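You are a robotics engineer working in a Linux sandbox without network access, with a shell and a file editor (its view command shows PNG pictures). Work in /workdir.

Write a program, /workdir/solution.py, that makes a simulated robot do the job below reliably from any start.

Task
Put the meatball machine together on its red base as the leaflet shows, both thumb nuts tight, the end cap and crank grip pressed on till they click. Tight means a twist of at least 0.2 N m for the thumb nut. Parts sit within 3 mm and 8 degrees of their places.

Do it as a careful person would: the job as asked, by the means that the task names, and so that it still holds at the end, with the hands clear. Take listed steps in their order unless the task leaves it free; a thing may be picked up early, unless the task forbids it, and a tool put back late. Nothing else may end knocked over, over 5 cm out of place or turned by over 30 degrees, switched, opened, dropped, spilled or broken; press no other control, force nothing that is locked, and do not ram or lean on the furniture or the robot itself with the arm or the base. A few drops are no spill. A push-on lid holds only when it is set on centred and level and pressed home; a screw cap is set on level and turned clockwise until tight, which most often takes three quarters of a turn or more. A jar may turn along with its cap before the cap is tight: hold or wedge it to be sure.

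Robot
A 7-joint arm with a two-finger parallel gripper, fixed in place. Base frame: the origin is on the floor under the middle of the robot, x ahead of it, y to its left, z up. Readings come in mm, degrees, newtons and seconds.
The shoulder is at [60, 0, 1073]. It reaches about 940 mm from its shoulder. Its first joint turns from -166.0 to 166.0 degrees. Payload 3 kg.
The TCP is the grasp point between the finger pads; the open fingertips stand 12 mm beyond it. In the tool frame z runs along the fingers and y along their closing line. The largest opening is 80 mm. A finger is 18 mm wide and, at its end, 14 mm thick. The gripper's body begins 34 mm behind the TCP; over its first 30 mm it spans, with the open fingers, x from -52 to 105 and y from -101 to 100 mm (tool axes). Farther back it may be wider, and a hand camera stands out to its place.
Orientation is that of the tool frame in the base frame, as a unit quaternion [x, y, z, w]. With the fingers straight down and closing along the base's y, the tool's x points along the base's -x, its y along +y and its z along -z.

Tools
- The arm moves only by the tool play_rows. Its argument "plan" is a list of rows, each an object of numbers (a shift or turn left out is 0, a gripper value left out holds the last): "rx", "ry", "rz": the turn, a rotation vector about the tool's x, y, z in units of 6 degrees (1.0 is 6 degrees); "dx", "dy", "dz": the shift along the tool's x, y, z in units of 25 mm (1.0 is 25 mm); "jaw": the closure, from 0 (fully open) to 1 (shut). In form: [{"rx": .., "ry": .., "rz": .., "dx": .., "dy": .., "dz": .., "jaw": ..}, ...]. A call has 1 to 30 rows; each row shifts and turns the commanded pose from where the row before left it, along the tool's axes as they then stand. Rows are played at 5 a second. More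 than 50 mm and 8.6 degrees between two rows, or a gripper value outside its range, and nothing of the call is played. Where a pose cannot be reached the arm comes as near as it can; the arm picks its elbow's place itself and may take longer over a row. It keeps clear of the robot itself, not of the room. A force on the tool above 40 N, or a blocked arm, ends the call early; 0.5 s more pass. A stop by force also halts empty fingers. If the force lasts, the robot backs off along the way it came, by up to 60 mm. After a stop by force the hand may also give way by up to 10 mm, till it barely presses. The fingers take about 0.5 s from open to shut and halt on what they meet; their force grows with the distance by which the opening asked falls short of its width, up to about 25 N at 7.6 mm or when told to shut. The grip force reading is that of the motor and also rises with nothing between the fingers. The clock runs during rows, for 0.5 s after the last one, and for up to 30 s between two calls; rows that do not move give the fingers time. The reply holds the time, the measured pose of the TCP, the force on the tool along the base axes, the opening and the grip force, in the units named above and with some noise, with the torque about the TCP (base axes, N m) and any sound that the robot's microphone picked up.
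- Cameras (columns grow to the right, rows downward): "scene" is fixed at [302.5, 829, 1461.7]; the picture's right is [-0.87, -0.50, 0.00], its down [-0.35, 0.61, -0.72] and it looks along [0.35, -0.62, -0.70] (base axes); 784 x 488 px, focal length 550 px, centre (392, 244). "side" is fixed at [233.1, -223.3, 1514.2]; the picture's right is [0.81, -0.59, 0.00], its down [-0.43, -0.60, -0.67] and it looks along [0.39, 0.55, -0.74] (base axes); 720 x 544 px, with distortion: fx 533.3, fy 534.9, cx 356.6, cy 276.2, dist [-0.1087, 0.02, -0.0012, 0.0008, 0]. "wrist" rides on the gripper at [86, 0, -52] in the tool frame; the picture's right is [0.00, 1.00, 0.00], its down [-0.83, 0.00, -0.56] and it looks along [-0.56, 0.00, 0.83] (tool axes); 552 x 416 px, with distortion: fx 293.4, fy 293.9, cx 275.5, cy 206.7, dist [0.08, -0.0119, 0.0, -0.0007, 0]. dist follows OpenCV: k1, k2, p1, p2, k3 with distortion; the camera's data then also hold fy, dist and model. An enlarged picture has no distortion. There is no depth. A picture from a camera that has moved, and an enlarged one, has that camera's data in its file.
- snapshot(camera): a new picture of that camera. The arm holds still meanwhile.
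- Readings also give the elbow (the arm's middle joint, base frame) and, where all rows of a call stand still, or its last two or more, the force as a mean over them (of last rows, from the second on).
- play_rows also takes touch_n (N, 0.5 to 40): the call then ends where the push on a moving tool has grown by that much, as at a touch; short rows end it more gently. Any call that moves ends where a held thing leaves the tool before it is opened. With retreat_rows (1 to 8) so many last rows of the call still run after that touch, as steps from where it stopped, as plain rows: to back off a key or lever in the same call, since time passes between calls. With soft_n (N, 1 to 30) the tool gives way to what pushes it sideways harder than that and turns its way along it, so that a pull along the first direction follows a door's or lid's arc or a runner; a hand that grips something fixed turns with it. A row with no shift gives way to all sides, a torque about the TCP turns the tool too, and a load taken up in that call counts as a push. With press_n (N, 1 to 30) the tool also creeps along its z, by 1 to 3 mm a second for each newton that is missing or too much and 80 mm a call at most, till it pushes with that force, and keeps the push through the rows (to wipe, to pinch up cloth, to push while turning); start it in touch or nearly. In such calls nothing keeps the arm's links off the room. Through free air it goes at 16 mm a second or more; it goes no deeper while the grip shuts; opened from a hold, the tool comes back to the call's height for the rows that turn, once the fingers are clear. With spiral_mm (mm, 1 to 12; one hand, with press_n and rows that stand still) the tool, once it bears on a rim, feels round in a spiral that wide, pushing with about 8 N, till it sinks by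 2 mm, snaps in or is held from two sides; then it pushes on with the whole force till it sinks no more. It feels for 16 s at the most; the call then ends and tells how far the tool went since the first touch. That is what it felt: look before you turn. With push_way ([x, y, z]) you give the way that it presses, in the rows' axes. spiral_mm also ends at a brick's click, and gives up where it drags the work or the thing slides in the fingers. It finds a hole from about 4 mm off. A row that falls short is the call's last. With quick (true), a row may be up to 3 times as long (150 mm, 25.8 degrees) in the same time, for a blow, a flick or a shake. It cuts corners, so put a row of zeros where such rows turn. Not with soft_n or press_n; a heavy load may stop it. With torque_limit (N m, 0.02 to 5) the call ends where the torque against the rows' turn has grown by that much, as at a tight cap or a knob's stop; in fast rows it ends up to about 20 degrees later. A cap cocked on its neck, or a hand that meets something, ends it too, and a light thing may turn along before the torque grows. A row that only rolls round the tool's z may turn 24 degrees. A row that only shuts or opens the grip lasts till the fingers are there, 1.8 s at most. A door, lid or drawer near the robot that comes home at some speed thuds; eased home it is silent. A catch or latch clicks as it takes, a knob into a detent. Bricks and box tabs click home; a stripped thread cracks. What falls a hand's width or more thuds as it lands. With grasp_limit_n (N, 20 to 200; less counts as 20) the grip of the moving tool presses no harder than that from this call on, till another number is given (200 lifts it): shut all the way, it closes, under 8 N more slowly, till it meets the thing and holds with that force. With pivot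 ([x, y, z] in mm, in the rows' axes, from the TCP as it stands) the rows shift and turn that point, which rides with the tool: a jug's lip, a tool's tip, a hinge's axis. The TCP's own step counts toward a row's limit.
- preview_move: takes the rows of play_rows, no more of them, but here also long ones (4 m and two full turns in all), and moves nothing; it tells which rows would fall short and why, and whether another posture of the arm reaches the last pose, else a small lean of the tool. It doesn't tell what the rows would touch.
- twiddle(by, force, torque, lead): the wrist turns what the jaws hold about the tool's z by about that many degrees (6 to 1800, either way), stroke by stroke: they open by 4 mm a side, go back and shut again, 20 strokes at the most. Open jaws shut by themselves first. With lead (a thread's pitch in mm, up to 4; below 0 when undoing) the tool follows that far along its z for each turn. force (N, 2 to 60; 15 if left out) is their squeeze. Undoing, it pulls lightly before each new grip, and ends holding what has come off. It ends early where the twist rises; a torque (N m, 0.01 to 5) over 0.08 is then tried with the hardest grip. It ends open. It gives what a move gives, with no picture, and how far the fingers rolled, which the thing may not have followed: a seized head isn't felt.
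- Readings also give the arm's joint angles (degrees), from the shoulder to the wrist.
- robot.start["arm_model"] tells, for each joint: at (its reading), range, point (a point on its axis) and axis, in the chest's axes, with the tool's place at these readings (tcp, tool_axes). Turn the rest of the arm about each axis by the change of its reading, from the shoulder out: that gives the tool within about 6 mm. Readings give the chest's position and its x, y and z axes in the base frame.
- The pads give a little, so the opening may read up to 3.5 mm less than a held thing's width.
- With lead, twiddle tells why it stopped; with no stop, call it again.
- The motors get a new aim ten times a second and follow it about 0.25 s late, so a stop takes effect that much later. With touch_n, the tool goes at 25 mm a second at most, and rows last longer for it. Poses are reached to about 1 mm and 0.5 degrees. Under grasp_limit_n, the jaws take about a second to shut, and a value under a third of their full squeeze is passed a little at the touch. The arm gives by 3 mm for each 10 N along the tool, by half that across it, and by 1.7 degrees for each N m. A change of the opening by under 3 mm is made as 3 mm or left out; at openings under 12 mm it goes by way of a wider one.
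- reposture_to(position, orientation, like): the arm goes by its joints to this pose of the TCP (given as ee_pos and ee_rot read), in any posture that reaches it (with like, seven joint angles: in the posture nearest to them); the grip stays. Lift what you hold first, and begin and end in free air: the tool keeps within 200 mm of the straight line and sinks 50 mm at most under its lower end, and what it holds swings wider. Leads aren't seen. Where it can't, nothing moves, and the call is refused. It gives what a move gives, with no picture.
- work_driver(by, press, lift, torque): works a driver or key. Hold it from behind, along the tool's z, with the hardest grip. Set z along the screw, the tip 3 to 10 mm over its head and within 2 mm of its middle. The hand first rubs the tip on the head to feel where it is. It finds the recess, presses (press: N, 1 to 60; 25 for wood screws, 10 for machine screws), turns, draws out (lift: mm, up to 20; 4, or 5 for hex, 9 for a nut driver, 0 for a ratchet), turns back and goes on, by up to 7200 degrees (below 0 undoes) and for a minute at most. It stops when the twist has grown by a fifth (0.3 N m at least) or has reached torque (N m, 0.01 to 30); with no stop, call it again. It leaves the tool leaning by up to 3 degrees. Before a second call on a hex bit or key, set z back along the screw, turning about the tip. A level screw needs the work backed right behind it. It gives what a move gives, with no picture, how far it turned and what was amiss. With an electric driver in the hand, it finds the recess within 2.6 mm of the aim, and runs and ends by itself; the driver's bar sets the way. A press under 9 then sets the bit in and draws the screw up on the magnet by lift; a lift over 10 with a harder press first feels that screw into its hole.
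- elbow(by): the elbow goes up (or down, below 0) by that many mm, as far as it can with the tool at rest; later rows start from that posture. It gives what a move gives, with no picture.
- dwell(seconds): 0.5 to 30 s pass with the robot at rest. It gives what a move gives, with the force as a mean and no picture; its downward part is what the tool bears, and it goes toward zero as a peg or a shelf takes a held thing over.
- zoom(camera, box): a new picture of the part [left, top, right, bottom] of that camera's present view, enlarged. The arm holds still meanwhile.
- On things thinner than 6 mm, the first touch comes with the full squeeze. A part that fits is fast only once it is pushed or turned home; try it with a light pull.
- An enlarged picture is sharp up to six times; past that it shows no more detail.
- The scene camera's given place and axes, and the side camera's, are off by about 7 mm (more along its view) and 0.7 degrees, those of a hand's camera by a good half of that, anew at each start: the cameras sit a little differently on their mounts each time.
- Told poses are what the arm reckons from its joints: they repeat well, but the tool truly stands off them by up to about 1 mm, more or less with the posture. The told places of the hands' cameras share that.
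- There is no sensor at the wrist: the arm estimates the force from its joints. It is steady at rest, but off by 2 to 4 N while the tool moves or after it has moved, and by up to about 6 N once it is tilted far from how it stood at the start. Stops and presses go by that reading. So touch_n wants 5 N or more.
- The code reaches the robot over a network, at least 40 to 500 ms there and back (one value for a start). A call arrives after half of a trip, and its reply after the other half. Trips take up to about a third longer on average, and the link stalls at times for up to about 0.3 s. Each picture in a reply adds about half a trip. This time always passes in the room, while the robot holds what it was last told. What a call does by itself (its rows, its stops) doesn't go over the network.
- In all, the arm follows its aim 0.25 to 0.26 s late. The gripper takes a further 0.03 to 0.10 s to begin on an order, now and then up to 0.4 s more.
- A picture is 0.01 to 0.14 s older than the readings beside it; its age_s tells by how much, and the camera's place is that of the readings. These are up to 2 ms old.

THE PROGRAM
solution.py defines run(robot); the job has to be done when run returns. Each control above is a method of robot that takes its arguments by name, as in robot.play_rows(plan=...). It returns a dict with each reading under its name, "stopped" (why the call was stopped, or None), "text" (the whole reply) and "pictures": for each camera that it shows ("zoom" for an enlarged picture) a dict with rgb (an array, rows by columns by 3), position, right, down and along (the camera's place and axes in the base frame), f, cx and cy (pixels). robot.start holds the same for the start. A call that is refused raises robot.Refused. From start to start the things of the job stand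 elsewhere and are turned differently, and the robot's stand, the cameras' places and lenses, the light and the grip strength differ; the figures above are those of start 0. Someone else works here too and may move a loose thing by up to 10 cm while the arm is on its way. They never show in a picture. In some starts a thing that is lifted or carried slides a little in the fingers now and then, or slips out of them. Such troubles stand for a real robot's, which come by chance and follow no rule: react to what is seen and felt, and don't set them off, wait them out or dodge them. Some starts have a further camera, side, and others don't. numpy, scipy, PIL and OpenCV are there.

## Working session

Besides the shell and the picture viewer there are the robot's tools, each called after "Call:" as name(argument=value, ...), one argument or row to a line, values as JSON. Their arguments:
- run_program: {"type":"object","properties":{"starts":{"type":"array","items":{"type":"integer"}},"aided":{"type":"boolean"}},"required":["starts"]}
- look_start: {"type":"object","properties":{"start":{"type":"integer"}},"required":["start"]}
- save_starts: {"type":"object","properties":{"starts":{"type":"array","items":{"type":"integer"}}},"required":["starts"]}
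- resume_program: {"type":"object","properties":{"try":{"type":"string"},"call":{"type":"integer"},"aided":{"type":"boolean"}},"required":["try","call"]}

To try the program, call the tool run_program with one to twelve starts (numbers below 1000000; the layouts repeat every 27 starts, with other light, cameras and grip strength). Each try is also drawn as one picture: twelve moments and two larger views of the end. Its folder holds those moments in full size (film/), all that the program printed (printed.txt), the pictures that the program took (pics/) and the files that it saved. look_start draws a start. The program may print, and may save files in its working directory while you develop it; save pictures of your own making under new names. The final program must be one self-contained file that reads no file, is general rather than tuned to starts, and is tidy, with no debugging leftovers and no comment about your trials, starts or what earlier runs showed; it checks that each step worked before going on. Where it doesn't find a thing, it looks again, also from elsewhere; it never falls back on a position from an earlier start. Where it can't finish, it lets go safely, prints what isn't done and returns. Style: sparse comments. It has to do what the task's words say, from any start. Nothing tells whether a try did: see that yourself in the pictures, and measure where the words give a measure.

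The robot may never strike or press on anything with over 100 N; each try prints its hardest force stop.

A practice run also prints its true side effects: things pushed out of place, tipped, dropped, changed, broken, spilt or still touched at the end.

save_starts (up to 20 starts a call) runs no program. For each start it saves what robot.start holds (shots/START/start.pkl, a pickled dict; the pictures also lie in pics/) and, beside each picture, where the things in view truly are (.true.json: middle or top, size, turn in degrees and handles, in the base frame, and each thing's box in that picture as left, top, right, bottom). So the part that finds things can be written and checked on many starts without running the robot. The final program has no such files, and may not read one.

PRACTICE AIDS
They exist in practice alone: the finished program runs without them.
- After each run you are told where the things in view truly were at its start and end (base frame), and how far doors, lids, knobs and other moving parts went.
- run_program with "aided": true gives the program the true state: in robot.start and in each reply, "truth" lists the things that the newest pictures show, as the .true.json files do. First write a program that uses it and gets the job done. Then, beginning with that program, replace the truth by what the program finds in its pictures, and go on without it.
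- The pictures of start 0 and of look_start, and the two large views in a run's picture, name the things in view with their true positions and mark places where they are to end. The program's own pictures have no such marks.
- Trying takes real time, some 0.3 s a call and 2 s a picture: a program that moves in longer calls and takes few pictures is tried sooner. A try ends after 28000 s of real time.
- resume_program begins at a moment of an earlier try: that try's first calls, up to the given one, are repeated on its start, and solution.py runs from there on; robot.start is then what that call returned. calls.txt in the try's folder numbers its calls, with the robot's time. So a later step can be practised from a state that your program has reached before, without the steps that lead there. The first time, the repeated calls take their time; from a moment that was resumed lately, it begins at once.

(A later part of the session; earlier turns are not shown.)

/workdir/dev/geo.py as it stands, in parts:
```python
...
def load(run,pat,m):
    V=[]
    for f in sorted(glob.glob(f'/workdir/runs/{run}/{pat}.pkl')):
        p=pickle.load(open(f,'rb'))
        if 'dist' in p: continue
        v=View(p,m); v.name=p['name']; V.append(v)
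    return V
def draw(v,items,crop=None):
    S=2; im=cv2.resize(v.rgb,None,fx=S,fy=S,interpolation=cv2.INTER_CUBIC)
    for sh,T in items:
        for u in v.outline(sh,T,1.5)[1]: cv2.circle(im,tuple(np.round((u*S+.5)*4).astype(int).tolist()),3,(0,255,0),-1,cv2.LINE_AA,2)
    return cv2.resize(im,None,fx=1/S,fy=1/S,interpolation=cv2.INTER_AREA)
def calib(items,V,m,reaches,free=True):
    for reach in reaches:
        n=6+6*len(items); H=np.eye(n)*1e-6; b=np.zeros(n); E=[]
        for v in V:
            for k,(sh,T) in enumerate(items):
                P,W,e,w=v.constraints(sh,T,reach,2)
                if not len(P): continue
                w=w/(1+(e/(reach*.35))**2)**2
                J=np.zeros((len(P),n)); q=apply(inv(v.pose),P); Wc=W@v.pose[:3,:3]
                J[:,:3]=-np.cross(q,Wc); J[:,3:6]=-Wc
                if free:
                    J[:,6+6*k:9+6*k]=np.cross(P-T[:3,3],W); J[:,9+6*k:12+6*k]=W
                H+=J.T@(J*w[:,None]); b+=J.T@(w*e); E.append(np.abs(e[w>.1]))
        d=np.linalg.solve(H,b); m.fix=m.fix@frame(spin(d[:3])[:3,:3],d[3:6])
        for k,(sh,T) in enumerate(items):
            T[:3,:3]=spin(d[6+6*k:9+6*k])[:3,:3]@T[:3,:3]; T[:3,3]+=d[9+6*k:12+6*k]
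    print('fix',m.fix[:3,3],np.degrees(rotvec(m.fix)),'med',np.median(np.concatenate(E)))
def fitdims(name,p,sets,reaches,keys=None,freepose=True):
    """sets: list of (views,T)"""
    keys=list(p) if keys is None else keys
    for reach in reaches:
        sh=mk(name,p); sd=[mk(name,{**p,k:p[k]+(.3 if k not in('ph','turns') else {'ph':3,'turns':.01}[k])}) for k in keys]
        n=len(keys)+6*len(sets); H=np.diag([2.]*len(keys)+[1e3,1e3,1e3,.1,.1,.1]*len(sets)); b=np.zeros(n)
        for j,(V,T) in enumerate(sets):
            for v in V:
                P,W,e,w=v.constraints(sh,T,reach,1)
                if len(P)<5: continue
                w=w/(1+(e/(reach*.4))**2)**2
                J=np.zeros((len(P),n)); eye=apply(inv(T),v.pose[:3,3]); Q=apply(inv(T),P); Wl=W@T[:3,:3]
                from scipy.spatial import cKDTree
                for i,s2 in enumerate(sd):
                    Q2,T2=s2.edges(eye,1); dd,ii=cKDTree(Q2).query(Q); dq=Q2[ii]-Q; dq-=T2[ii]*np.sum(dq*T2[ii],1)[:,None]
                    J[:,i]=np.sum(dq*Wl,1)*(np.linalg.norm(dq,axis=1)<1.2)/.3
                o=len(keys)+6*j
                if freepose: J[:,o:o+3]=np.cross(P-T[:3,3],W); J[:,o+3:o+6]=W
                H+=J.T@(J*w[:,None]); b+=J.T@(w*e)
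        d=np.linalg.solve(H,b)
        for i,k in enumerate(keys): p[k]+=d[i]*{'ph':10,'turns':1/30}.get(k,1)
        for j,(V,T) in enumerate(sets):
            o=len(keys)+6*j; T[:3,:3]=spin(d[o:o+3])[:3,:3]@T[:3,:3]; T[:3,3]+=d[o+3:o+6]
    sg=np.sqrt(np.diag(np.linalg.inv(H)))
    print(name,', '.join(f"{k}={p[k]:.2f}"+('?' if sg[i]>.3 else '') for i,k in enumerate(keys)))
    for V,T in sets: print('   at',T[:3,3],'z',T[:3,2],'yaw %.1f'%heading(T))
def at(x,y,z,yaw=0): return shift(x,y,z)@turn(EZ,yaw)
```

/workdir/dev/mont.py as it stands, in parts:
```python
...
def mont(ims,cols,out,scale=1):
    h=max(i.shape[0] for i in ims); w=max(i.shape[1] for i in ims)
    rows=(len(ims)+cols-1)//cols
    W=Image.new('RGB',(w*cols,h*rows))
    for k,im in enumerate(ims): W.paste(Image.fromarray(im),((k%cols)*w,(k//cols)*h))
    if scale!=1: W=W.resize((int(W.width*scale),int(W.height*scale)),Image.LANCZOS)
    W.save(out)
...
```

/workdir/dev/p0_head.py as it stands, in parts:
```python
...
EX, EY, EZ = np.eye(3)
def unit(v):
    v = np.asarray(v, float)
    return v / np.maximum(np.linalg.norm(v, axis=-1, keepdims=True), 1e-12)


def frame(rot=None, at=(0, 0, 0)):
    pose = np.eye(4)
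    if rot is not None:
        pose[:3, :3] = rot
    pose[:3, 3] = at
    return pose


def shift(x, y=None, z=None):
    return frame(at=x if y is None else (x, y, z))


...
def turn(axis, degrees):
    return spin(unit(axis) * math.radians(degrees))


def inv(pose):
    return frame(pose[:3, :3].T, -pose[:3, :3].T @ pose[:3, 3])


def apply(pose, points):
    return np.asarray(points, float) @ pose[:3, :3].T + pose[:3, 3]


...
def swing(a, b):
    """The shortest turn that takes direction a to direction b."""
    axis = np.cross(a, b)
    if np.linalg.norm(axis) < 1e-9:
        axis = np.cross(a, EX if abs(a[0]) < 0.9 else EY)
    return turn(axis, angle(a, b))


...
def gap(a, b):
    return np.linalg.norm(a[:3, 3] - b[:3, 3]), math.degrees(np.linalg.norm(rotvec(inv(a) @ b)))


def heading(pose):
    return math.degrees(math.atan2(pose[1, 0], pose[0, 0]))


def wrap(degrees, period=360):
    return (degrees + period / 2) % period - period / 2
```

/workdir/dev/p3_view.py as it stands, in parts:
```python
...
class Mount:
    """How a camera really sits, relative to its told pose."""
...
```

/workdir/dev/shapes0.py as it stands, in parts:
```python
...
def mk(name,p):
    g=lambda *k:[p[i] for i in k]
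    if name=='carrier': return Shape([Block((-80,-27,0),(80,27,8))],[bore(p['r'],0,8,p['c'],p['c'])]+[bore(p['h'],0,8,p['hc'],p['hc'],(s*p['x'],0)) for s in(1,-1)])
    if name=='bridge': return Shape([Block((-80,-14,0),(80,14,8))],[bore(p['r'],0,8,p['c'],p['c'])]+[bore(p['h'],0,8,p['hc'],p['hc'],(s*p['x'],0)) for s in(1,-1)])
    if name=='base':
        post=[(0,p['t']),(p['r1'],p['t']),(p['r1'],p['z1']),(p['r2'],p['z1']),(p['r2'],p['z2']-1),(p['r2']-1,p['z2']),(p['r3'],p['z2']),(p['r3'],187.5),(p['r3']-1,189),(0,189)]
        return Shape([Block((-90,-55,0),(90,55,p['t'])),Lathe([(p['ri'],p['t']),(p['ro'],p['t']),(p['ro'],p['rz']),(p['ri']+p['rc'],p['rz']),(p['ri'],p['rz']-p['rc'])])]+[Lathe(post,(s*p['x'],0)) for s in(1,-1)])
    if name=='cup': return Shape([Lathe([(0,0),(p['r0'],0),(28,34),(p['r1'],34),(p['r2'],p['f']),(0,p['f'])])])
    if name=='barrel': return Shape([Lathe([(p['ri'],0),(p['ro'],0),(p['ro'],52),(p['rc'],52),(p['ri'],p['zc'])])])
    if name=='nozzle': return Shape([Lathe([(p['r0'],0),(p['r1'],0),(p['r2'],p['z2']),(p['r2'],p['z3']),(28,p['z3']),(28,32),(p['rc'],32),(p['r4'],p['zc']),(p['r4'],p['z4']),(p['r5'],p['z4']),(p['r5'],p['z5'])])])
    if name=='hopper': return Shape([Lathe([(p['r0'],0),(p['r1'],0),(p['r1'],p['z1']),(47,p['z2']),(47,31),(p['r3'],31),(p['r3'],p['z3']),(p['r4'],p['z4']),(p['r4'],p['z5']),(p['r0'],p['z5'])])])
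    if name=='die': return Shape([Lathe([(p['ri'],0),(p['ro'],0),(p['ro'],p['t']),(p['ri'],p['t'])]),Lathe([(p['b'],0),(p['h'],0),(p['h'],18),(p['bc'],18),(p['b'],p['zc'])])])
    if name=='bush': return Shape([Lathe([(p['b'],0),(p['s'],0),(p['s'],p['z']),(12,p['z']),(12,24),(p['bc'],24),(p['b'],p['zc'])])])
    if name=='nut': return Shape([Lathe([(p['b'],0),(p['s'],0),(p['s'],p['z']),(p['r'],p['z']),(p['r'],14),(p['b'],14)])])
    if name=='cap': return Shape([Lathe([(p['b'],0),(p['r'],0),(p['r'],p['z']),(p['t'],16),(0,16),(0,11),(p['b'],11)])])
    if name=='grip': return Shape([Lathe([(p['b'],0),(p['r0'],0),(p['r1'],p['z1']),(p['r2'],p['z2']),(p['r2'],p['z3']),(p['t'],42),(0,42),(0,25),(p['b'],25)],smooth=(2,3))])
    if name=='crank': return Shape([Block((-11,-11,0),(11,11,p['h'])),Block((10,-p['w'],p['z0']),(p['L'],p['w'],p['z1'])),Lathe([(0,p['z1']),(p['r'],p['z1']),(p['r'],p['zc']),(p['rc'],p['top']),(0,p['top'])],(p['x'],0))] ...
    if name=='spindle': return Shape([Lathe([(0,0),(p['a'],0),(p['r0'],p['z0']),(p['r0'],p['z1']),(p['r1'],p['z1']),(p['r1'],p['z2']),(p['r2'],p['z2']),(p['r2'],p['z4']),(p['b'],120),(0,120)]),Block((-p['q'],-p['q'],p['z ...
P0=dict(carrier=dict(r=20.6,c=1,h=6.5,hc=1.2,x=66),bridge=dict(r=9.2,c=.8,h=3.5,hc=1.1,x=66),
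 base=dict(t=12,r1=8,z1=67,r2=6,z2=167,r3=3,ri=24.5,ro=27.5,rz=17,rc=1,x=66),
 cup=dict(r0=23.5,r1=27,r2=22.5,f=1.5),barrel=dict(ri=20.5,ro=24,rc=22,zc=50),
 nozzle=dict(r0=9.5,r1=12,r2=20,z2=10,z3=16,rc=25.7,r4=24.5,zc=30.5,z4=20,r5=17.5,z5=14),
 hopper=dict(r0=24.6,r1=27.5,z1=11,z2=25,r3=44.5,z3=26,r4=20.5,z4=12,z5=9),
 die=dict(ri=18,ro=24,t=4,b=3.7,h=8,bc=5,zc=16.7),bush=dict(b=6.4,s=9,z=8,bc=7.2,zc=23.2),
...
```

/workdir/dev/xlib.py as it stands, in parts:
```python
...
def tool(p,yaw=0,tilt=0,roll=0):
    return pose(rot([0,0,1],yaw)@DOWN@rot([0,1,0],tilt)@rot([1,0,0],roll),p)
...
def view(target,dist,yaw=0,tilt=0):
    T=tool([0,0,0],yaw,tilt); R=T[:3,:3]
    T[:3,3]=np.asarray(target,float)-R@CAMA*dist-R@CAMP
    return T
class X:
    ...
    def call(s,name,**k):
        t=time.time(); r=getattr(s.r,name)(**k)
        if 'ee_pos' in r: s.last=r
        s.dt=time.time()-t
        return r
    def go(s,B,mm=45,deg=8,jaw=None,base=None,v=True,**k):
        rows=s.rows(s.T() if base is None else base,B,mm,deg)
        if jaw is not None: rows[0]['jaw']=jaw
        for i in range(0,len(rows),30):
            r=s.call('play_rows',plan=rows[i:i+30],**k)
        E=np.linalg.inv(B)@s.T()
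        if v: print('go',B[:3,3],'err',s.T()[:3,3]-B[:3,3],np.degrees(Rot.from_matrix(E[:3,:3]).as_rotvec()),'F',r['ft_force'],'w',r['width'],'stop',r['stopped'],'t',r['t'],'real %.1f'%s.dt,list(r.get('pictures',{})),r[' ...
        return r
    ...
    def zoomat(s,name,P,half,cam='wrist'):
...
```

View /tmp/m0.png

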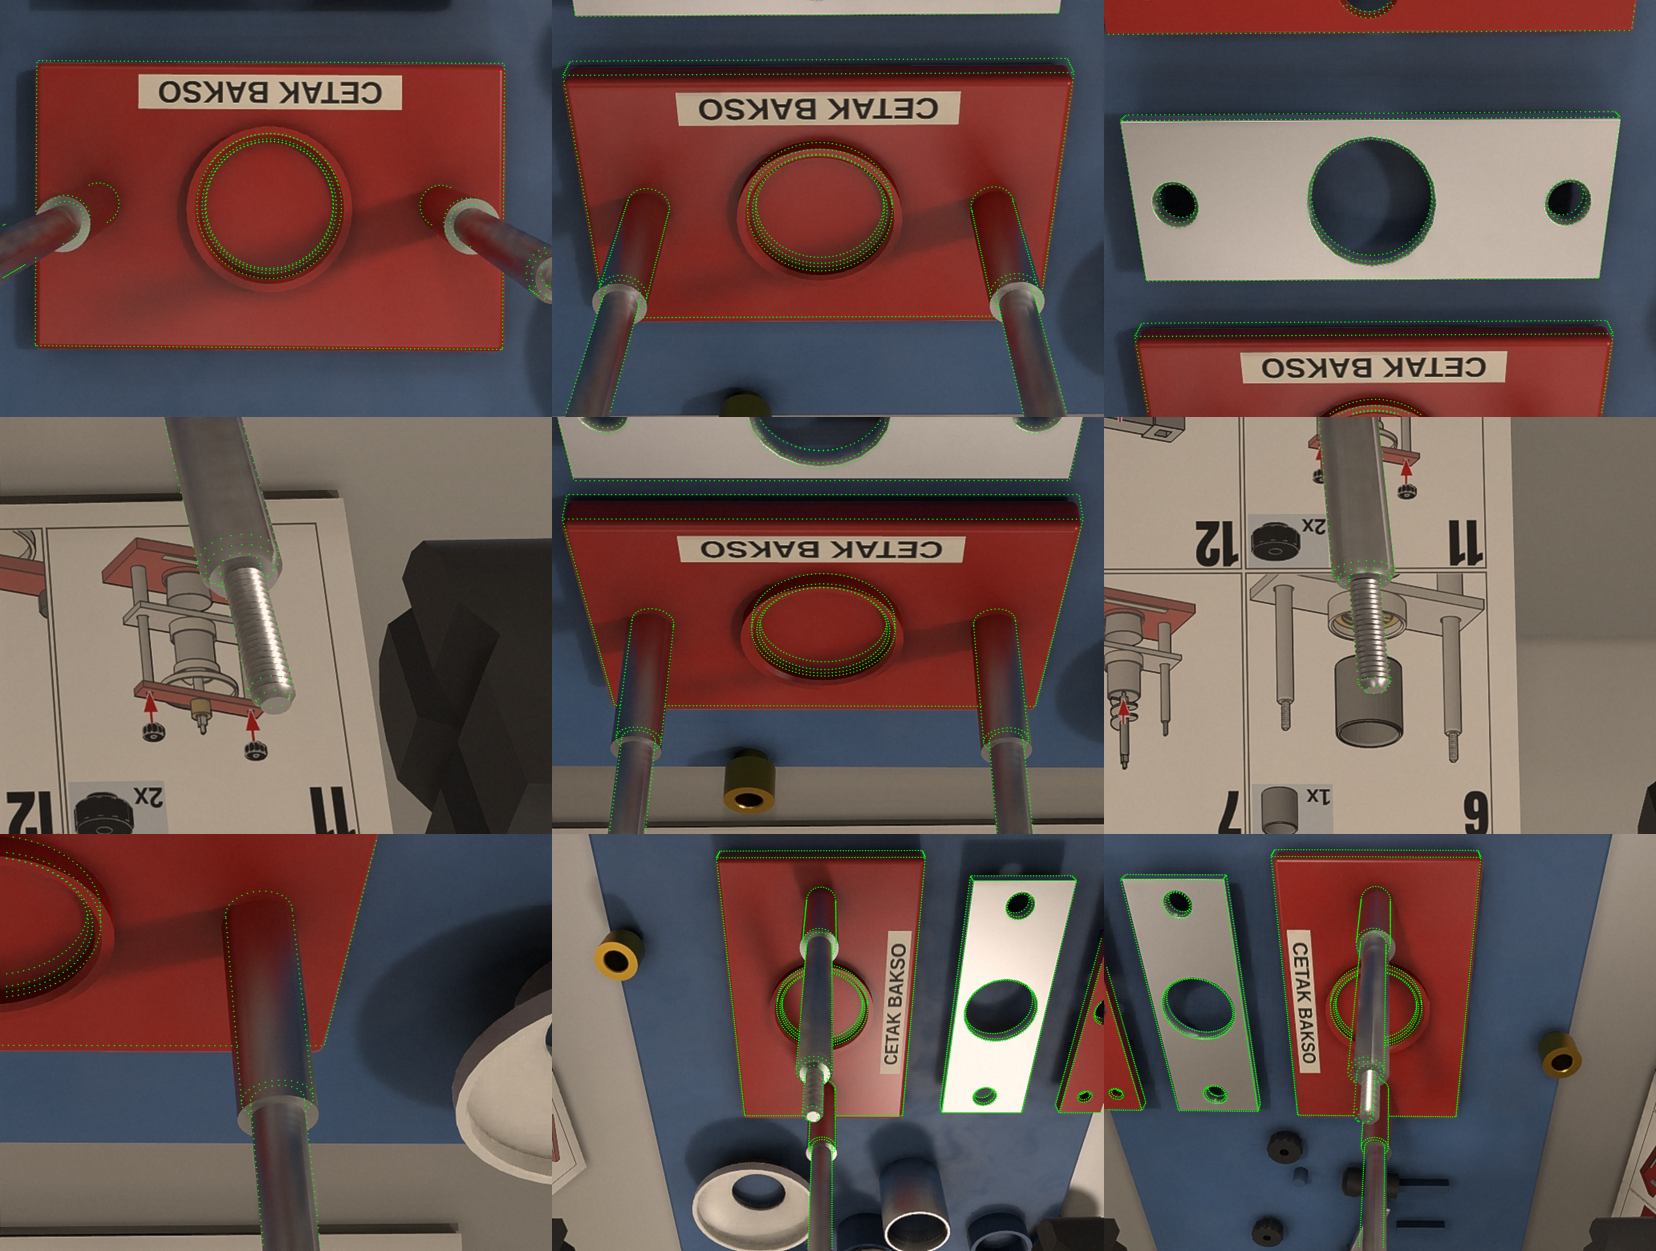

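```bash
cd /workdir; cat > /tmp/g2.py <<'E'
exec(open('/workdir/dev/geo.py').read())
m=Mount(); m.fix=pickle.load(open('/tmp/fix9.pkl','rb'))
V=load('004_start9','B*',m)+load('003_start9','a*z',m)
P=P0; P['base'].update(r1=9,z1=71,ri=27,ro=32,rz=17,rc=1.5,z2=169)
def groups(V):
    G={}
    for v in V: G.setdefault(v.name.split('_')[0],[]).append(v)
    return list(G.values())
Tb=at(575,210,750,-90)
fitdims('base',P['base'],[(g,Tb.copy()) for g in groups(V)],[2,1.5,1.5,1,1,.7,.5,.5])
fitdims('carrier',P['carrier'],[(g,at(468,210,762,-90)) for g in groups(V)],[1,.7,.5,.5])
fitdims('bridge',P['bridge'],[(g,at(402,210,762,-90)) for g in groups(V)[:3]],[1,.7,.5,.5])
def L(n,pat):
    V=load('004_start9',pat,m); return V
ims=[]
for name,pat,T in [('nozzle','L?_nozzle',at(591,502,750)),('barrel','L?_barrel',at(508,375,750)),('hopper','L?_hopper',at(625,380,750)),('die','L?_die_plate',at(385,532,750)),('bush','R?_bearing_bush',at(690,175,750)),('nut','R?_thumb_nut',at(507,85,750)),('cap','R?_end_cap',at(415,-86,750))]:
    V=L(name,pat)
    if name=='nut': print([t['centre'] for t in pickle.load(open('runs/004_start9/R0.pkl','rb'))['truth'] if t['name']=='thumb nut'])
    fitdims(name,P[name],[(V,T)],[2,1.5,1],keys=[])
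    S=[([v],T.copy()) for v in V]
    fitdims(name,P[name],[(V,T)],[1.5,1.2,1,.8,.7,.5,.5])
    if name in('nozzle','hopper','barrel'): ims+=[draw(v,[(mk(name,P[name]),T)]) for v in V[1:]]
mont(ims,3,'/tmp/m0.png')
pickle.dump(P,open('/tmp/P.pkl','wb'))
E
python3 /tmp/g2.py
```

```text
base t=12.96, r1=8.98, z1=71.17, r2=5.98, z2=167.80, r3=3.00, ri=27.16, ro=31.54, rz=15.96, rc=1.33, x=66.23
   at [575.76 210.08 750.11] z [0. 0. 1.] yaw -89.9
   at [575.79 209.89 750.68] z [0. 0. 1.] yaw -90.1
   at [575.59 209.55 750.26] z [-0.  0.  1.] yaw -90.1
   at [575.37 209.67 750.75] z [0. 0. 1.] yaw -90.1
   at [575.32 210.01 750.99] z [0. 0. 1.] yaw -90.0
   at [575.32 210.06 750.83] z [-0. -0.  1.] yaw -90.1
   at [575.56 208.87 748.92] z [ 0.01 -0.    1.  ] yaw -89.9
   at [576.   209.51 750.07] z [-0.01  0.    1.  ] yaw -90.6
carrier r=20.64, c=0.79, h=6.45, hc=1.01, x=66.04
   at [468.64 210.   762.4 ] z [-0.01  0.    1.  ] yaw -89.9
   at [467.93 210.1  762.46] z [0.02 0.   1.  ] yaw -90.1
   at [467.51 209.8  761.77] z [0.01 0.   1.  ] yaw -90.1
   at [467.76 210.02 762.58] z [0.01 0.01 1.  ] yaw -90.2
   at [468.47 209.9  763.02] z [ 0.01 -0.    1.  ] yaw -90.0
   at [467.87 210.29 761.11] z [-0.   -0.01  1.  ] yaw -90.3
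   at [468.66 210.37 761.95] z [ 0. -0.  1.] yaw -90.1
   at [467.75 209.79 761.99] z [-0. -0.  1.] yaw -90.1
bridge r=8.90, c=1.13, h=3.38, hc=1.17, x=66.05
   at [402.38 209.9  762.29] z [0. 0. 1.] yaw -89.9
   at [402.11 210.17 763.01] z [-0.02  0.01  1.  ] yaw -90.1
   at [401.47 210.04 761.87] z [0.01 0.   1.  ] yaw -90.2
nozzle 
   at [591.65 502.22 750.  ] z [-0. -0.  1.] yaw -0.0
nozzle r0=9.42, r1=12.68?, r2=20.22?, z2=10.21?, z3=15.71, rc=25.96, r4=24.56, zc=30.64, z4=20.45, r5=16.96, z5=15.87
   at [591.7  502.37 750.02] z [-0. -0.  1.] yaw 0.0
barrel 
   at [508.28 374.89 749.96] z [-0.01  0.    1.  ] yaw 0.0
barrel ri=20.74, ro=23.75, rc=22.09, zc=49.72
   at [508.43 374.76 749.89] z [-0.01  0.01  1.  ] yaw 0.0
hopper 
   at [625.47 379.98 749.58] z [ 0.   -0.01  1.  ] yaw 0.0
hopper r0=24.95, r1=27.26, z1=10.85, z2=23.96, r3=44.14, z3=25.04, r4=20.68, z4=10.74, z5=8.97
   at [625.74 379.82 749.55] z [ 0.   -0.01  1.  ] yaw 0.0
die 
   at [385.2  532.18 749.92] z [0.   0.01 1.  ] yaw 0.0
die ri=18.48, ro=23.83, t=3.91, b=3.61, h=8.03, bc=5.04, zc=16.56?
   at [385.28 532.25 749.97] z [-0. -0.  1.] yaw -0.0
bush 
   at [690.62 174.98 749.44] z [0.01 0.   1.  ] yaw -0.0
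bush b=6.46, s=8.95?, z=6.97, bc=7.03, zc=23.14?
   at [690.98 175.08 749.4 ] z [ 0.01 -0.    1.  ] yaw -0.0
[[507.0, 85.0, 757.0], [484.0, -13.0, 757.0]]
nut 
   at [507.11  85.02 750.03] z [0.   0.01 1.  ] yaw -0.0
nut b=3.27, s=8.00?, z=3.77?, r=12.16
   at [507.27  85.22 750.17] z [-0.   -0.01  1.  ] yaw 0.0
cap 
   at [415.01 -86.36 749.7 ] z [ 0. -0.  1.] yaw 0.0
cap b=3.50?, r=9.04, z=12.85, t=6.04
   at [415.07 -86.37 749.78] z [ 0. -0.  1.] yaw -0.0
```

View /tmp/m0.png

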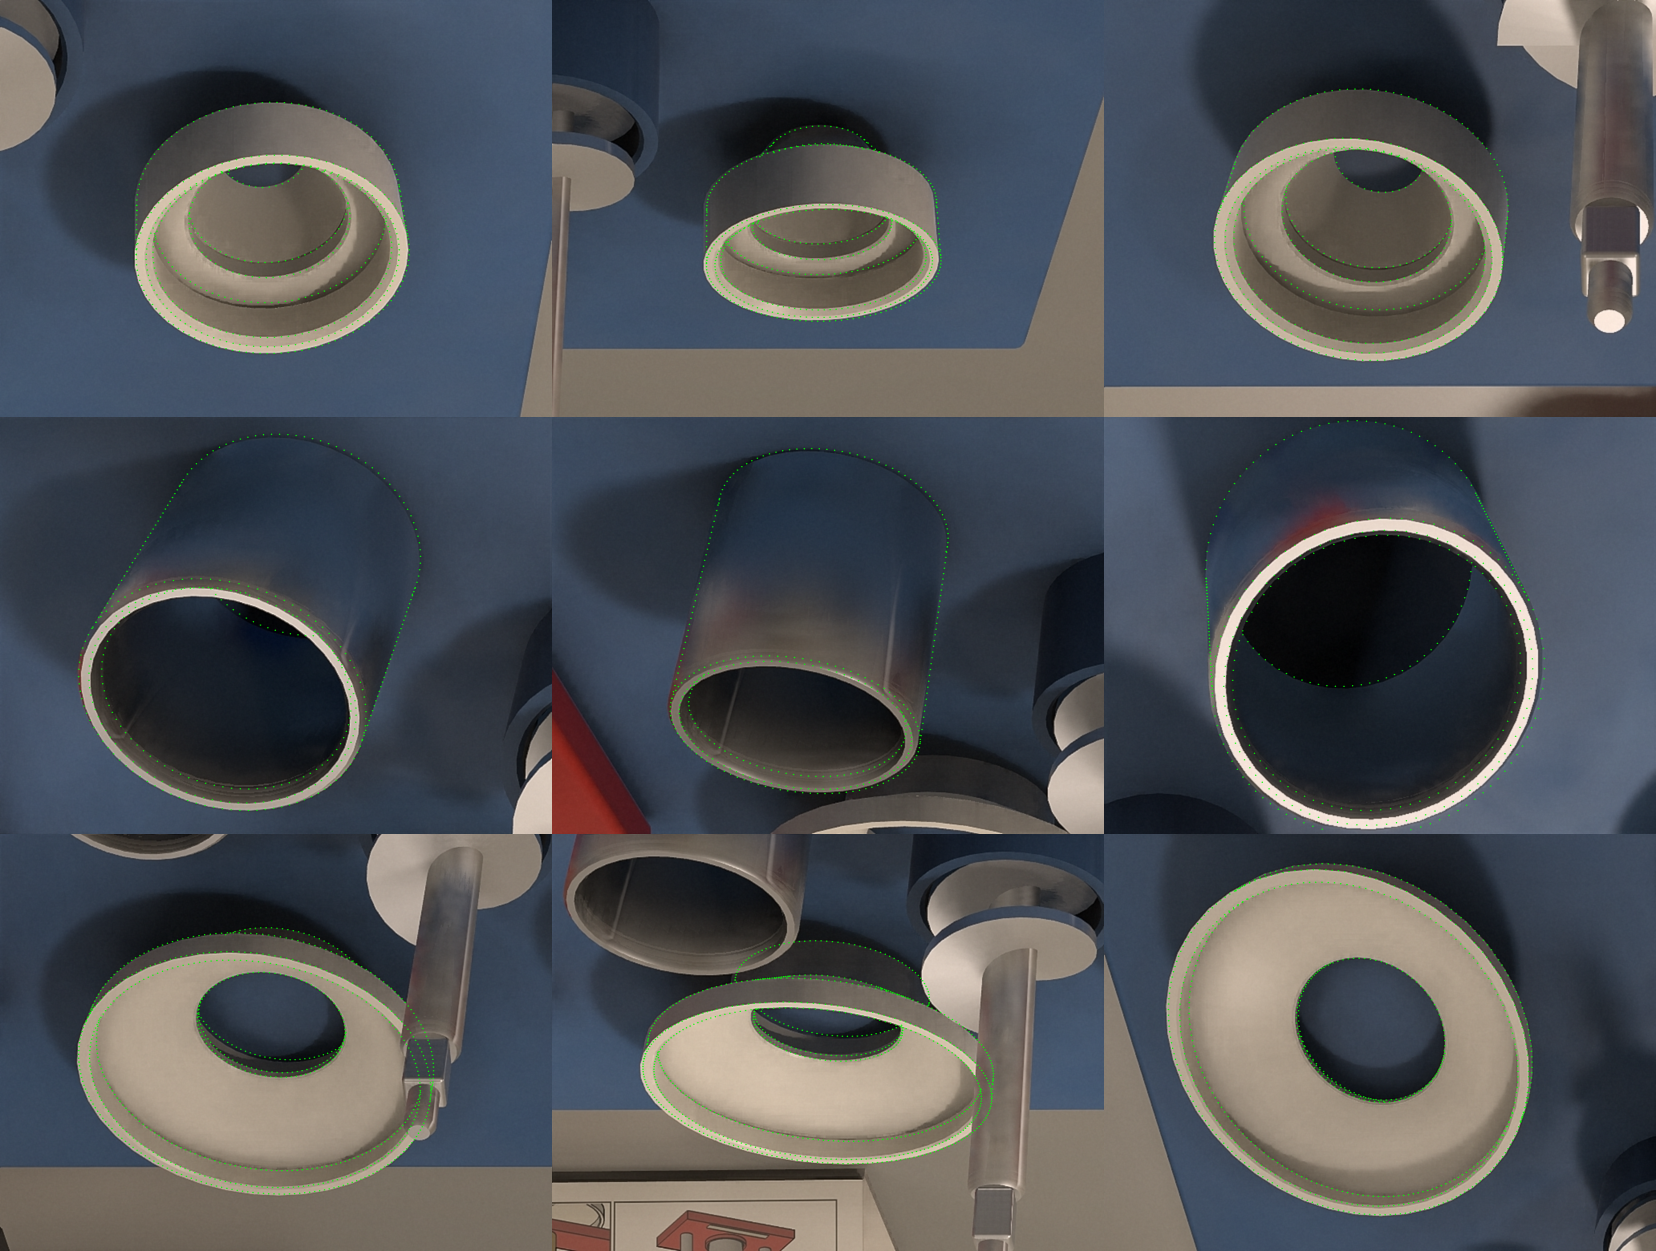

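```bash
cd /workdir; python3 - <<'E'
s=open('dev/geo.py').read()
s=s.replace("n=len(keys)+6*len(sets); H=np.diag([2.]*len(keys)+[1e3,1e3,1e3,.1,.1,.1]*len(sets)); b=np.zeros(n)",
"AV=[v for V,T in sets for v in V]; n0=len(keys)+6*len(sets); n=n0+3*len(AV); H=np.diag([2.]*len(keys)+[1e3,1e3,1e3,.1,.1,.1]*len(sets)+[3.]*3*len(AV)); b=np.zeros(n)\n        for i,v in enumerate(AV): v.off=getattr(v,'off',np.zeros(3)); b[n0+3*i:n0+3*i+3]=-3*v.off")
s=s.replace("                H+=J.T@(J*w[:,None]); b+=J.T@(w*e)\n        d=np.linalg.solve(H,b)\n        for i,k","                o=n0+3*AV.index(v); J[:,o:o+3]=-W*(reach<1.3)\n                H+=J.T@(J*w[:,None]); b+=J.T@(w*e)\n        d=np.linalg.solve(H,b)\n        for i,v in enumerate(AV): v.off+=d[n0+3*i:n0+3*i+3]; v.told[:3,3]+=d[n0+3*i:n0+3*i+3]\n        for i,k")
open('dev/geo.py','w').write(s)
s=open('dev/shapes0.py').read()
s=s.replace("(p['ro'],52),(p['rc'],52),(p['ri'],p['zc'])","(p['ro'],p['zc']),(p['rc'],52),(p['r2'],52),(p['ri'],p['z2'])").replace("ri=20.5,ro=24,rc=22,zc=50","ri=20.5,ro=24,rc=23,zc=50.5,r2=21.2,z2=50.5")
open('dev/shapes0.py','w').write(s)
E
cat > /tmp/g3.py <<'E'
exec(open('/workdir/dev/geo.py').read())
m=Mount(); m.fix=pickle.load(open('/tmp/fix9.pkl','rb'))
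P=pickle.load(open('/tmp/P.pkl','rb')); P['barrel']=P0['barrel']
m0=Mount(); V=load('004_start0','L?_nozzle',m0)+load('004_start0','L?_hopper',m0)+load('004_start0','R?_thumb_nut',m0)+load('004_start0','R?_bear*',m0)
it=[(mk('nozzle',P['nozzle']),at(624,474,750)),(mk('hopper',P['hopper']),at(816,477,750)),(mk('nut',P['nut']),at(830,105,750)),(mk('bush',P['bush']),at(604,69,750))]
calib(it,V,m0,[10,10,8,8,6,6,4,3,2,1.5,1,1,.7],free=False)
pickle.dump(m0.fix,open('/tmp/fix0.pkl','wb'))
L=lambda pat:load('004_start9',pat,m); L0=lambda pat:load('004_start0',pat,m0)
def lie(c,yaw,tilt,h): return shift(c)@turn(EZ,yaw)@turn(EY,tilt)@shift(0,0,-h/2)
ims=[]
J=[('nozzle',[(L('L?_nozzle'),at(591,502,750)),(L0('L?_nozzle'),at(624,474,750))]),
('barrel',[(L('L?_barrel'),at(508,375,750)),(L0('L?_barrel'),at(548,479,750))]),
('hopper',[(L('L?_hopper'),at(625,380,750)),(L0('L?_hopper'),at(816,477,750))]),
('cup',[(L0('L?_catch_cup'),at(552,344,750)),(L('L?_catch_cup'),lie([372,449,765],180,23,34))]),
('bush',[(L0('R?_bear*'),at(604,69,750)),(L('R?_bear*'),at(690,175,750))]),
('crank',[(L('R?_crank'),at(565,-21,750,72)@shift(-31.5,0,0)),(L0('R?_crank'),at(701,76,750,149)@shift(-31.5,0,0))]),
('grip',[(L('R?_crank_grip'),lie([568,50,761],170,87,42))]),
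('cap',[(L0('R?_end_cap'),lie([517,-38,749],185,88,16)),(L('R?_end_cap'),at(415,-86,750))]),
('spindle',[(L('L?_feed*'),at(540,440,750,0))]),
]
for name,sets in J:
    fitdims(name,P[name],sets,[4,3,2,1.5,1],keys=[])
    if name!='spindle': fitdims(name,P[name],sets,[1.5,1.2,1,1,.8,.7,.5,.5,.4])
    V,T=sets[0]
    if name in('cup','crank','grip','cap'): ims+=[draw(v,[(mk(name,P[name]),T)]) for v in V[2:4]]
    if name in('barrel','spindle'): ims+=[draw(v,[(mk(name,P[name]),T)]) for v in (V[0],V[2])]
mont(ims,4,'/tmp/m0.png',.85)
pickle.dump(P,open('/tmp/P2.pkl','wb'))
E
python3 /tmp/g3.py | grep -v '^   at'
```

```text
fix [0.22 0.74 0.39] [-0.56  0.04  0.06] med 0.1398816340155094
nozzle 
nozzle r0=9.40, r1=12.64, r2=20.14?, z2=10.54?, z3=15.88, rc=25.89, r4=24.49, zc=30.53, z4=20.41, r5=16.87, z5=15.98
barrel 
barrel ri=20.58, ro=23.86, rc=23.02, zc=50.27, r2=21.37, z2=50.96
hopper 
hopper r0=25.36, r1=27.51, z1=10.97, z2=23.93, r3=43.86, z3=24.72, r4=20.61, z4=10.38, z5=8.56
cup 
cup r0=24.41, r1=26.91, r2=23.94, f=2.09
bush 
bush b=6.39, s=8.69, z=6.90, bc=6.98, zc=23.24
crank 
crank h=11.52?, w=7.37, z0=1.17?, z1=10.20, L=73.36, r=3.84, zc=33.41?, rc=3.05, top=34.51?, x=64.92, q=4.68
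grip 
grip b=5.21?, r0=9.75, r1=10.06, z1=26.54?, r2=10.87, z2=30.47?, z3=39.09, t=7.62?
cap 
cap b=4.28?, r=9.03, z=12.96, t=6.01
spindle 
```

View /tmp/m0.png

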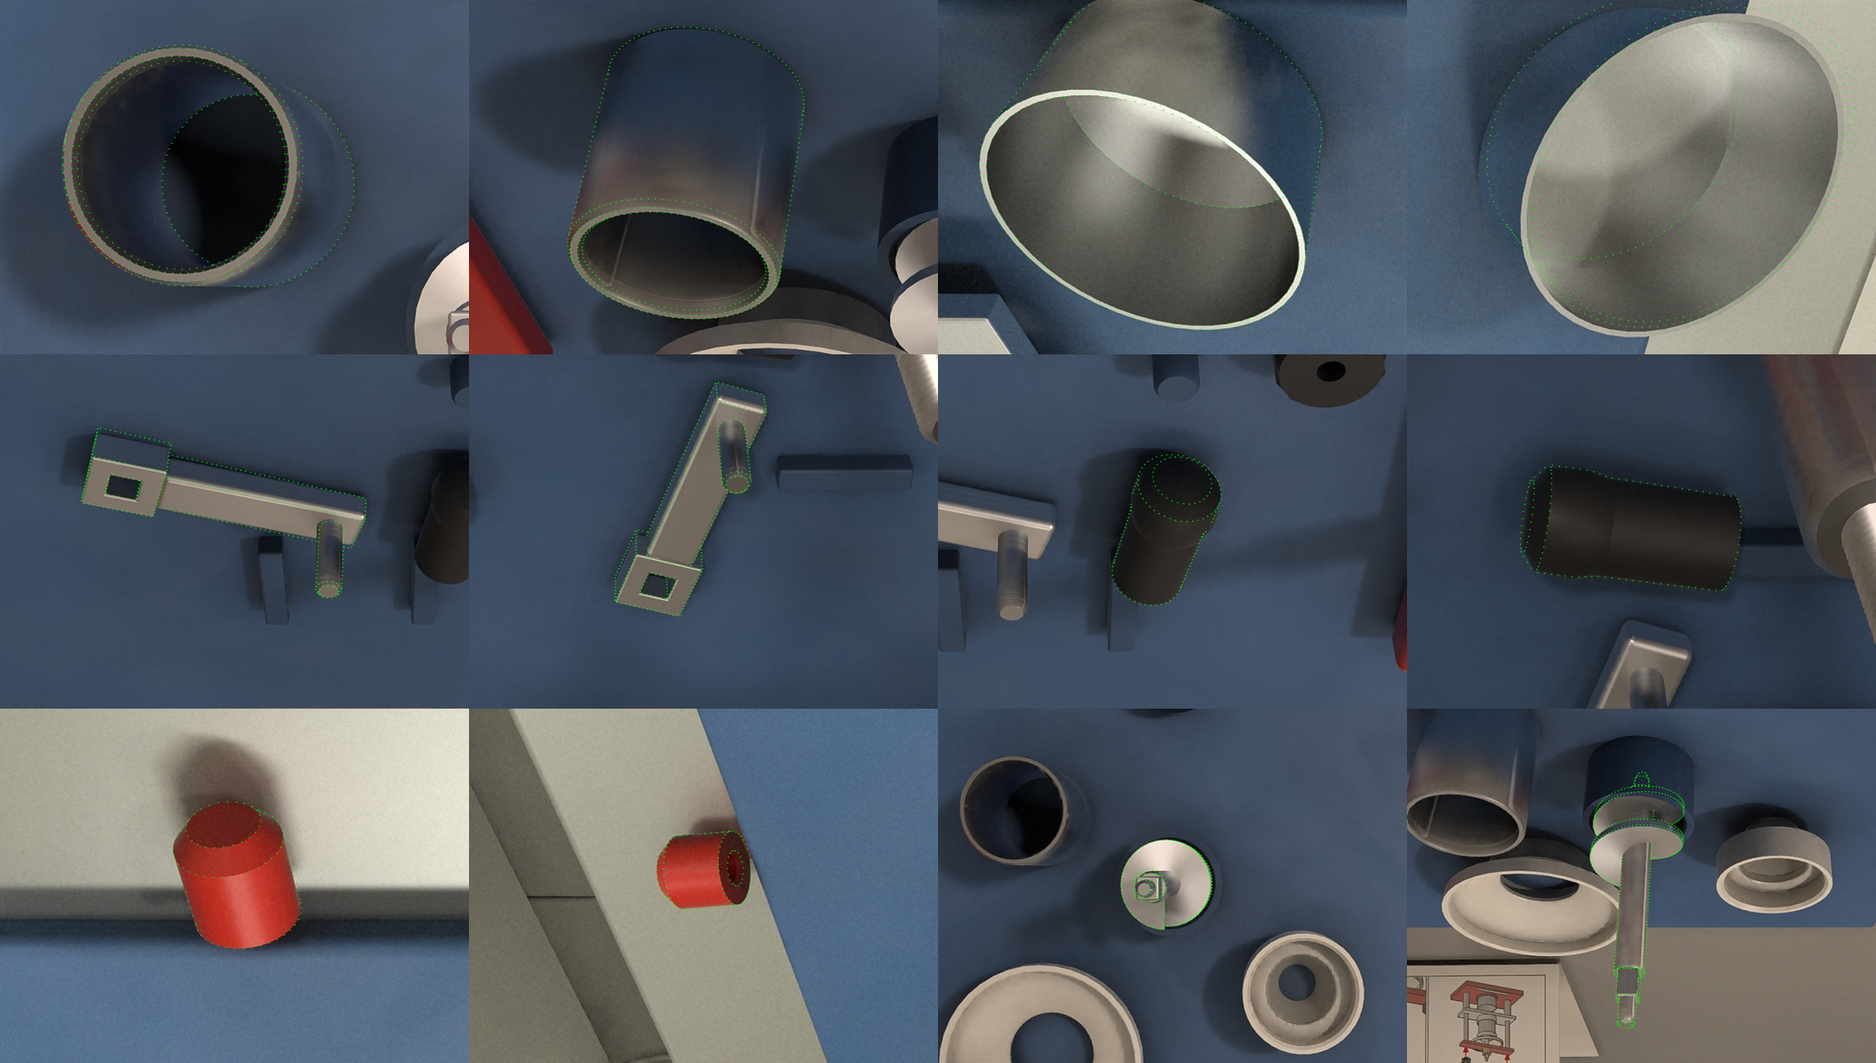

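```bash
cd /workdir; cat > dev/p5_kin.py <<'E'
# ---------------------------------------------------------------- the arm's geometry

class Kinematics:
    REST = np.array([0.0, 10, 0, 110, 0, 65, -45])

    def __init__(self, start):
        model = start['arm_model']
        chest = frame(np.array(start['chest axes']).T, start['chest position'])
        self.zero = np.array(model['at'], float)
        self.low, self.high = np.array(model['range'], float).T
        self.points = apply(chest, model['point'])
        self.axes = unit(model['axis']) @ chest[:3, :3].T
        self.tool = chest @ frame(Rotation.from_matrix(np.array(model['tool_axes']).T).as_matrix(), model['tcp'])
        self.shoulder = self.points[0]
        cross = np.array([np.cross(np.eye(3), a) for a in self.axes])
        self.twist = np.zeros((2, 7, 4, 4))
        for k, rot in enumerate((cross, cross @ cross)):
            self.twist[k, :, :3, :3] = rot
            self.twist[k, :, :3, 3] = -np.einsum('nij,nj->ni', rot, self.points)

    def links(self, q):
        """How far each link is moved from where it stood at the start."""
        a = np.radians(q - self.zero)[:, None, None]
        moves = np.eye(4) + np.sin(a) * self.twist[0] + (1 - np.cos(a)) * self.twist[1]
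        for i in range(1, 7):
            moves[i] = moves[i - 1] @ moves[i]
        return moves

    def forward(self, q):
        return self.links(q)[6] @ self.tool

    def joints(self, moves):
        return (np.einsum('nij,nj->ni', moves[:, :3, :3], self.points) + moves[:, :3, 3],
                np.einsum('nij,nj->ni', moves[:, :3, :3], self.axes))

    def solve(self, goal, seed, relax=0.0, margin=4, rounds=40):
        """Joint angles for a tool pose, or None. With relax the spare freedom goes toward an easy posture."""
        low, high = self.low + margin, self.high - margin
        q = np.clip(seed, low, high)
        for i in range(rounds):
            moves = self.links(q)
            pose = moves[6] @ self.tool
            miss = np.r_[goal[:3, 3] - pose[:3, 3], 300 * cv2.Rodrigues(goal[:3, :3] @ pose[:3, :3].T)[0].ravel()]
            size = np.linalg.norm(miss)
            if size < 0.3 and (not relax or i > 12):
                return q
            points, axes = self.joints(moves)
            jac = np.r_[np.cross(axes, pose[:3, 3] - points).T, 300 * axes.T] * (np.pi / 180)
            miss *= min(1, 150 / max(size, 1e-9))
            drift = np.zeros(7)
            if relax and i < 12:
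                drift = relax * (self.REST - q) * (0, 0, 1, 0, 0.3, 0, 0)
                drift += 3 * relax * (np.maximum(low + 15 - q, 0) - np.maximum(q - high + 15, 0))
            for _ in range(2):
                step = drift + jac.T @ np.linalg.solve(jac @ jac.T + (0.002 + size * 0.004) * np.eye(6), miss - jac @ drift)
                stuck = ((q <= low) & (step < 0)) | ((q >= high) & (step > 0))
                if not stuck.any():
                    break
                jac, drift = jac * ~stuck, drift * ~stuck
            q = np.clip(q + step, low, high)
        return None

    def postures(self, goal):
        """Elbow-up postures that reach a tool pose, the easiest first."""
        wrist = goal[:3, 3] - 207 * goal[:3, 2] - self.shoulder
        if np.linalg.norm(wrist) > 810:
            return []
        found = []
        for roll in (0, 110, -110):
            seed = self.REST.copy()
            seed[0], seed[4] = math.degrees(math.atan2(wrist[1], wrist[0])), roll
            pose = self.forward(seed)
            spare = heading(inv(pose) @ swing(goal[:3, 2], pose[:3, 2]) @ goal)
            seed[6] += wrap(spare * np.sign(self.axes[6] @ self.tool[:3, 2]))
            q = self.solve(goal, seed, relax=0.6)
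            if q is not None and abs(q[2]) < 75 and not any(np.abs(q - p).max() < 25 for p in found):
                found.append(q)
                if self.strain(q) < 1:
                    break
        return sorted(found, key=self.strain)

    def strain(self, q):
        near = np.maximum(0, 1 - np.minimum(q - self.low, self.high - q) / 25)
        return (q[2] / 60) ** 2 + (q[4] / 120) ** 2 + 3 * np.sum(near ** 2) + 3 * max(0, 1 - (q[3] - 25) / 25) ** 2


E
cat > /tmp/k1.py <<'E'
import pickle,time
for f in ('p0_head','p5_kin'): exec(open(f'/workdir/dev/{f}.py').read())
np.set_printoptions(precision=1,suppress=True,linewidth=170)
st=pickle.load(open('shots/0/start.pkl','rb')); K=Kinematics(st)
for n in ('004_start0/R4','004_start0/L0','004_start0/R2','004_start9/L3'):
    p=pickle.load(open(f'runs/{n}.pkl','rb')); print(p['q'],gap(K.forward(np.array(p['q'])),p['T']))
DOWN=frame(np.diag([-1.,1,-1]))
for P,yaw,tilt in [((600,200,800),0,0),((600,200,800),180,0),((600,200,800),90,0),((600,200,800),-100,0),((850,0,765),0,0),((950,0,765),0,-40),((950,0,765),180,40),((950,0,765),0,-50),((580,0,950),0,-90),((580,0,950),180,90),((760,0,950),180,90),((500,0,765),0,45),((600,0,765),0,45),((650,0,765),0,45),((700,0,765),90,45),((700,0,765),90,-45)]:
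    t=time.time(); G=shift(P)@turn(EZ,yaw)@DOWN@turn(EY,tilt); Q=K.postures(G); print(P,yaw,tilt,[(q.round().tolist(),round(K.strain(q),1)) for q in Q],'%.0fms'%(1e3*(time.time()-t)))
E
python3 /tmp/k1.py
cat > /tmp/e1.py <<'E'
def run(robot):
    x=X(robot); K=Kinematics(robot.start)
    def rep(G):
        Q=K.postures(G)
        if not Q: print('no posture'); return False
        try: r=x.call('reposture_to',position=G[:3,3].tolist(),orientation=Rot.from_matrix(G[:3,:3]).as_quat().tolist(),like=Q[0].tolist())
        except robot.Refused as e: print('refused',e); return False
        print('rep',Q[0].round(),r['joint angles'],x.T()[:3,3]-G[:3,3],'t',r['t'],'real %.1f'%x.dt,r['stopped']); return True
    tr={t['name']:t for t in robot.start['truth']}
    if abs(tr['hopper']['centre'][0]-816)<2:
        c=robot.start['pictures']['scene']['position']
        P=np.array([560,450,1150.]); d=unit(P-c); side=unit(np.cross(d,EZ)); dn=unit(np.cross(d,side))
        for k,(xx,zz) in enumerate([(side,dn),(-side,dn),(d,dn),(-d,dn)]):
            G=frame(np.array([xx,np.cross(zz,xx),zz]).T,P+zz*100)
            if rep(G):
                x.call('dwell',seconds=.5); x.zoomat(f'h{k}',P+zz*30,110,'scene'); x.zoomat(f'hh{k}',P-zz*60,200,'scene');x.zoomat(f'f{k}',P+zz*85,35,'scene')
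        G=tool([600,100,1000]); rep(G)
        for i in range(3):
            r=x.call('dwell',seconds=.5); print(x.T()[:3,3])
        for i in range(3):
            r=x.call('play_rows',plan=[{'dx':0}]); print('zero',x.T()[:3,3])
        for d in (0.2,0.2,0.5,0.5,-.5,-.5,1,-1,3,-3):
            p=x.T()[:3,3]; r=x.call('play_rows',plan=[{'dy':d/25}]); print('dy',d,x.T()[:3,3]-p,r['ft_force'],r['t'])
        for B in (tool([640,150,900],20),tool([560,120,950],-20)):
            for i in range(3): x.go(B)
        for j in (0.5,.6,.62,.9,1,0):
            r=x.call('play_rows',plan=[{'jaw':j}]); print(j,r['width'],r['grasp_force'],r['t'])
    else:
        for n in ('feed spindle','nozzle','crank grip'):
            P=tr[n]['centre']
            for k,(yaw,tilt) in enumerate([(0,10),(90,-10),(180,-10),(-90,-10),(45,-20)]):
                G=view(P,270,yaw,tilt)
                if G[2,3]<960: G=view(P,360,yaw,tilt)
                if rep(G): x.call('dwell',seconds=.5); x.zoomat(f'{n[-4:]}{k}',P,max(tr[n]['size'])*.55)
E
cat dev/p0_head.py dev/p5_kin.py dev/xlib.py /tmp/e1.py > solution.py
```

```text
[50.1, 88.3, -104.1, 79.8, 89.8, 104.2, 118.7] (np.float64(0.7142178523594315), 0.1384995451074038)
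[33.6, 62.6, 0.0, 26.2, 14.1, 111.4, 36.3] (np.float64(0.6449597999000094), 0.058306177542716026)
[11.8, -21.1, -12.4, 164.7, -16.5, 14.5, 14.5] (np.float64(0.5605382848795766), 0.07703033296133142)
[33.6, 14.5, 4.3, 111.6, -1.8, 54.0, -51.1] (np.float64(0.8574413763410318), 0.17438781406076892)
(600, 200, 800) 0 0 [([20.0, 30.0, -0.0, 121.0, -0.0, 29.0, 20.0], np.float64(0.0))] 2ms
(600, 200, 800) 180 0 [([20.0, 30.0, -0.0, 121.0, -0.0, 29.0, -160.0], np.float64(0.0))] 1ms
(600, 200, 800) 90 0 [([20.0, 30.0, -0.0, 121.0, -0.0, 29.0, -70.0], np.float64(0.0))] 1ms
(600, 200, 800) -100 0 [([36.0, 32.0, -15.0, 121.0, 16.0, 30.0, 109.0], np.float64(1.2)), ([-30.0, 47.0, 51.0, 117.0, -55.0, 44.0, -205.0], np.float64(3.0))] 4ms
(850, 0, 765) 0 0 [([-0.0, 73.0, -0.0, 46.0, -0.0, 61.0, 0.0], np.float64(0.1))] 1ms
(950, 0, 765) 0 -40 [([-0.0, 92.0, -0.0, 27.0, 0.0, 21.0, -0.0], np.float64(4.2))] 4ms
(950, 0, 765) 180 40 [([-0.0, 92.0, -0.0, 27.0, 0.0, 21.0, -180.0], np.float64(4.2))] 7ms
(950, 0, 765) 0 -50 [([-0.0, 90.0, -0.0, 36.0, 0.0, 4.0, 0.0], np.float64(2.1))] 4ms
(580, 0, 950) 0 -90 [] 13ms
(580, 0, 950) 180 90 [([95.0, 65.0, -75.0, 153.0, -160.0, 60.0, 56.0], np.float64(5.5)), ([-95.0, 65.0, 75.0, 153.0, 160.0, 60.0, -56.0], np.float64(5.5))] 7ms
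(760, 0, 950) 180 90 [] 13ms
(500, 0, 765) 0 45 [([-0.0, 39.0, -0.0, 111.0, -0.0, 75.0, 0.0], np.float64(0.0))] 1ms
(600, 0, 765) 0 45 [([-0.0, 53.0, -0.0, 84.0, -0.0, 88.0, 0.0], np.float64(0.0))] 1ms
(650, 0, 765) 0 45 [([-0.0, 63.0, -0.0, 64.0, -0.0, 98.0, -0.0], np.float64(0.0))] 1ms
(700, 0, 765) 90 45 [([19.0, 50.0, -11.0, 95.0, -44.0, 56.0, -46.0], np.float64(0.2))] 1ms
(700, 0, 765) 90 -45 [([-19.0, 50.0, 11.0, 95.0, 44.0, 56.0, -134.0], np.float64(0.2))] 1ms
```

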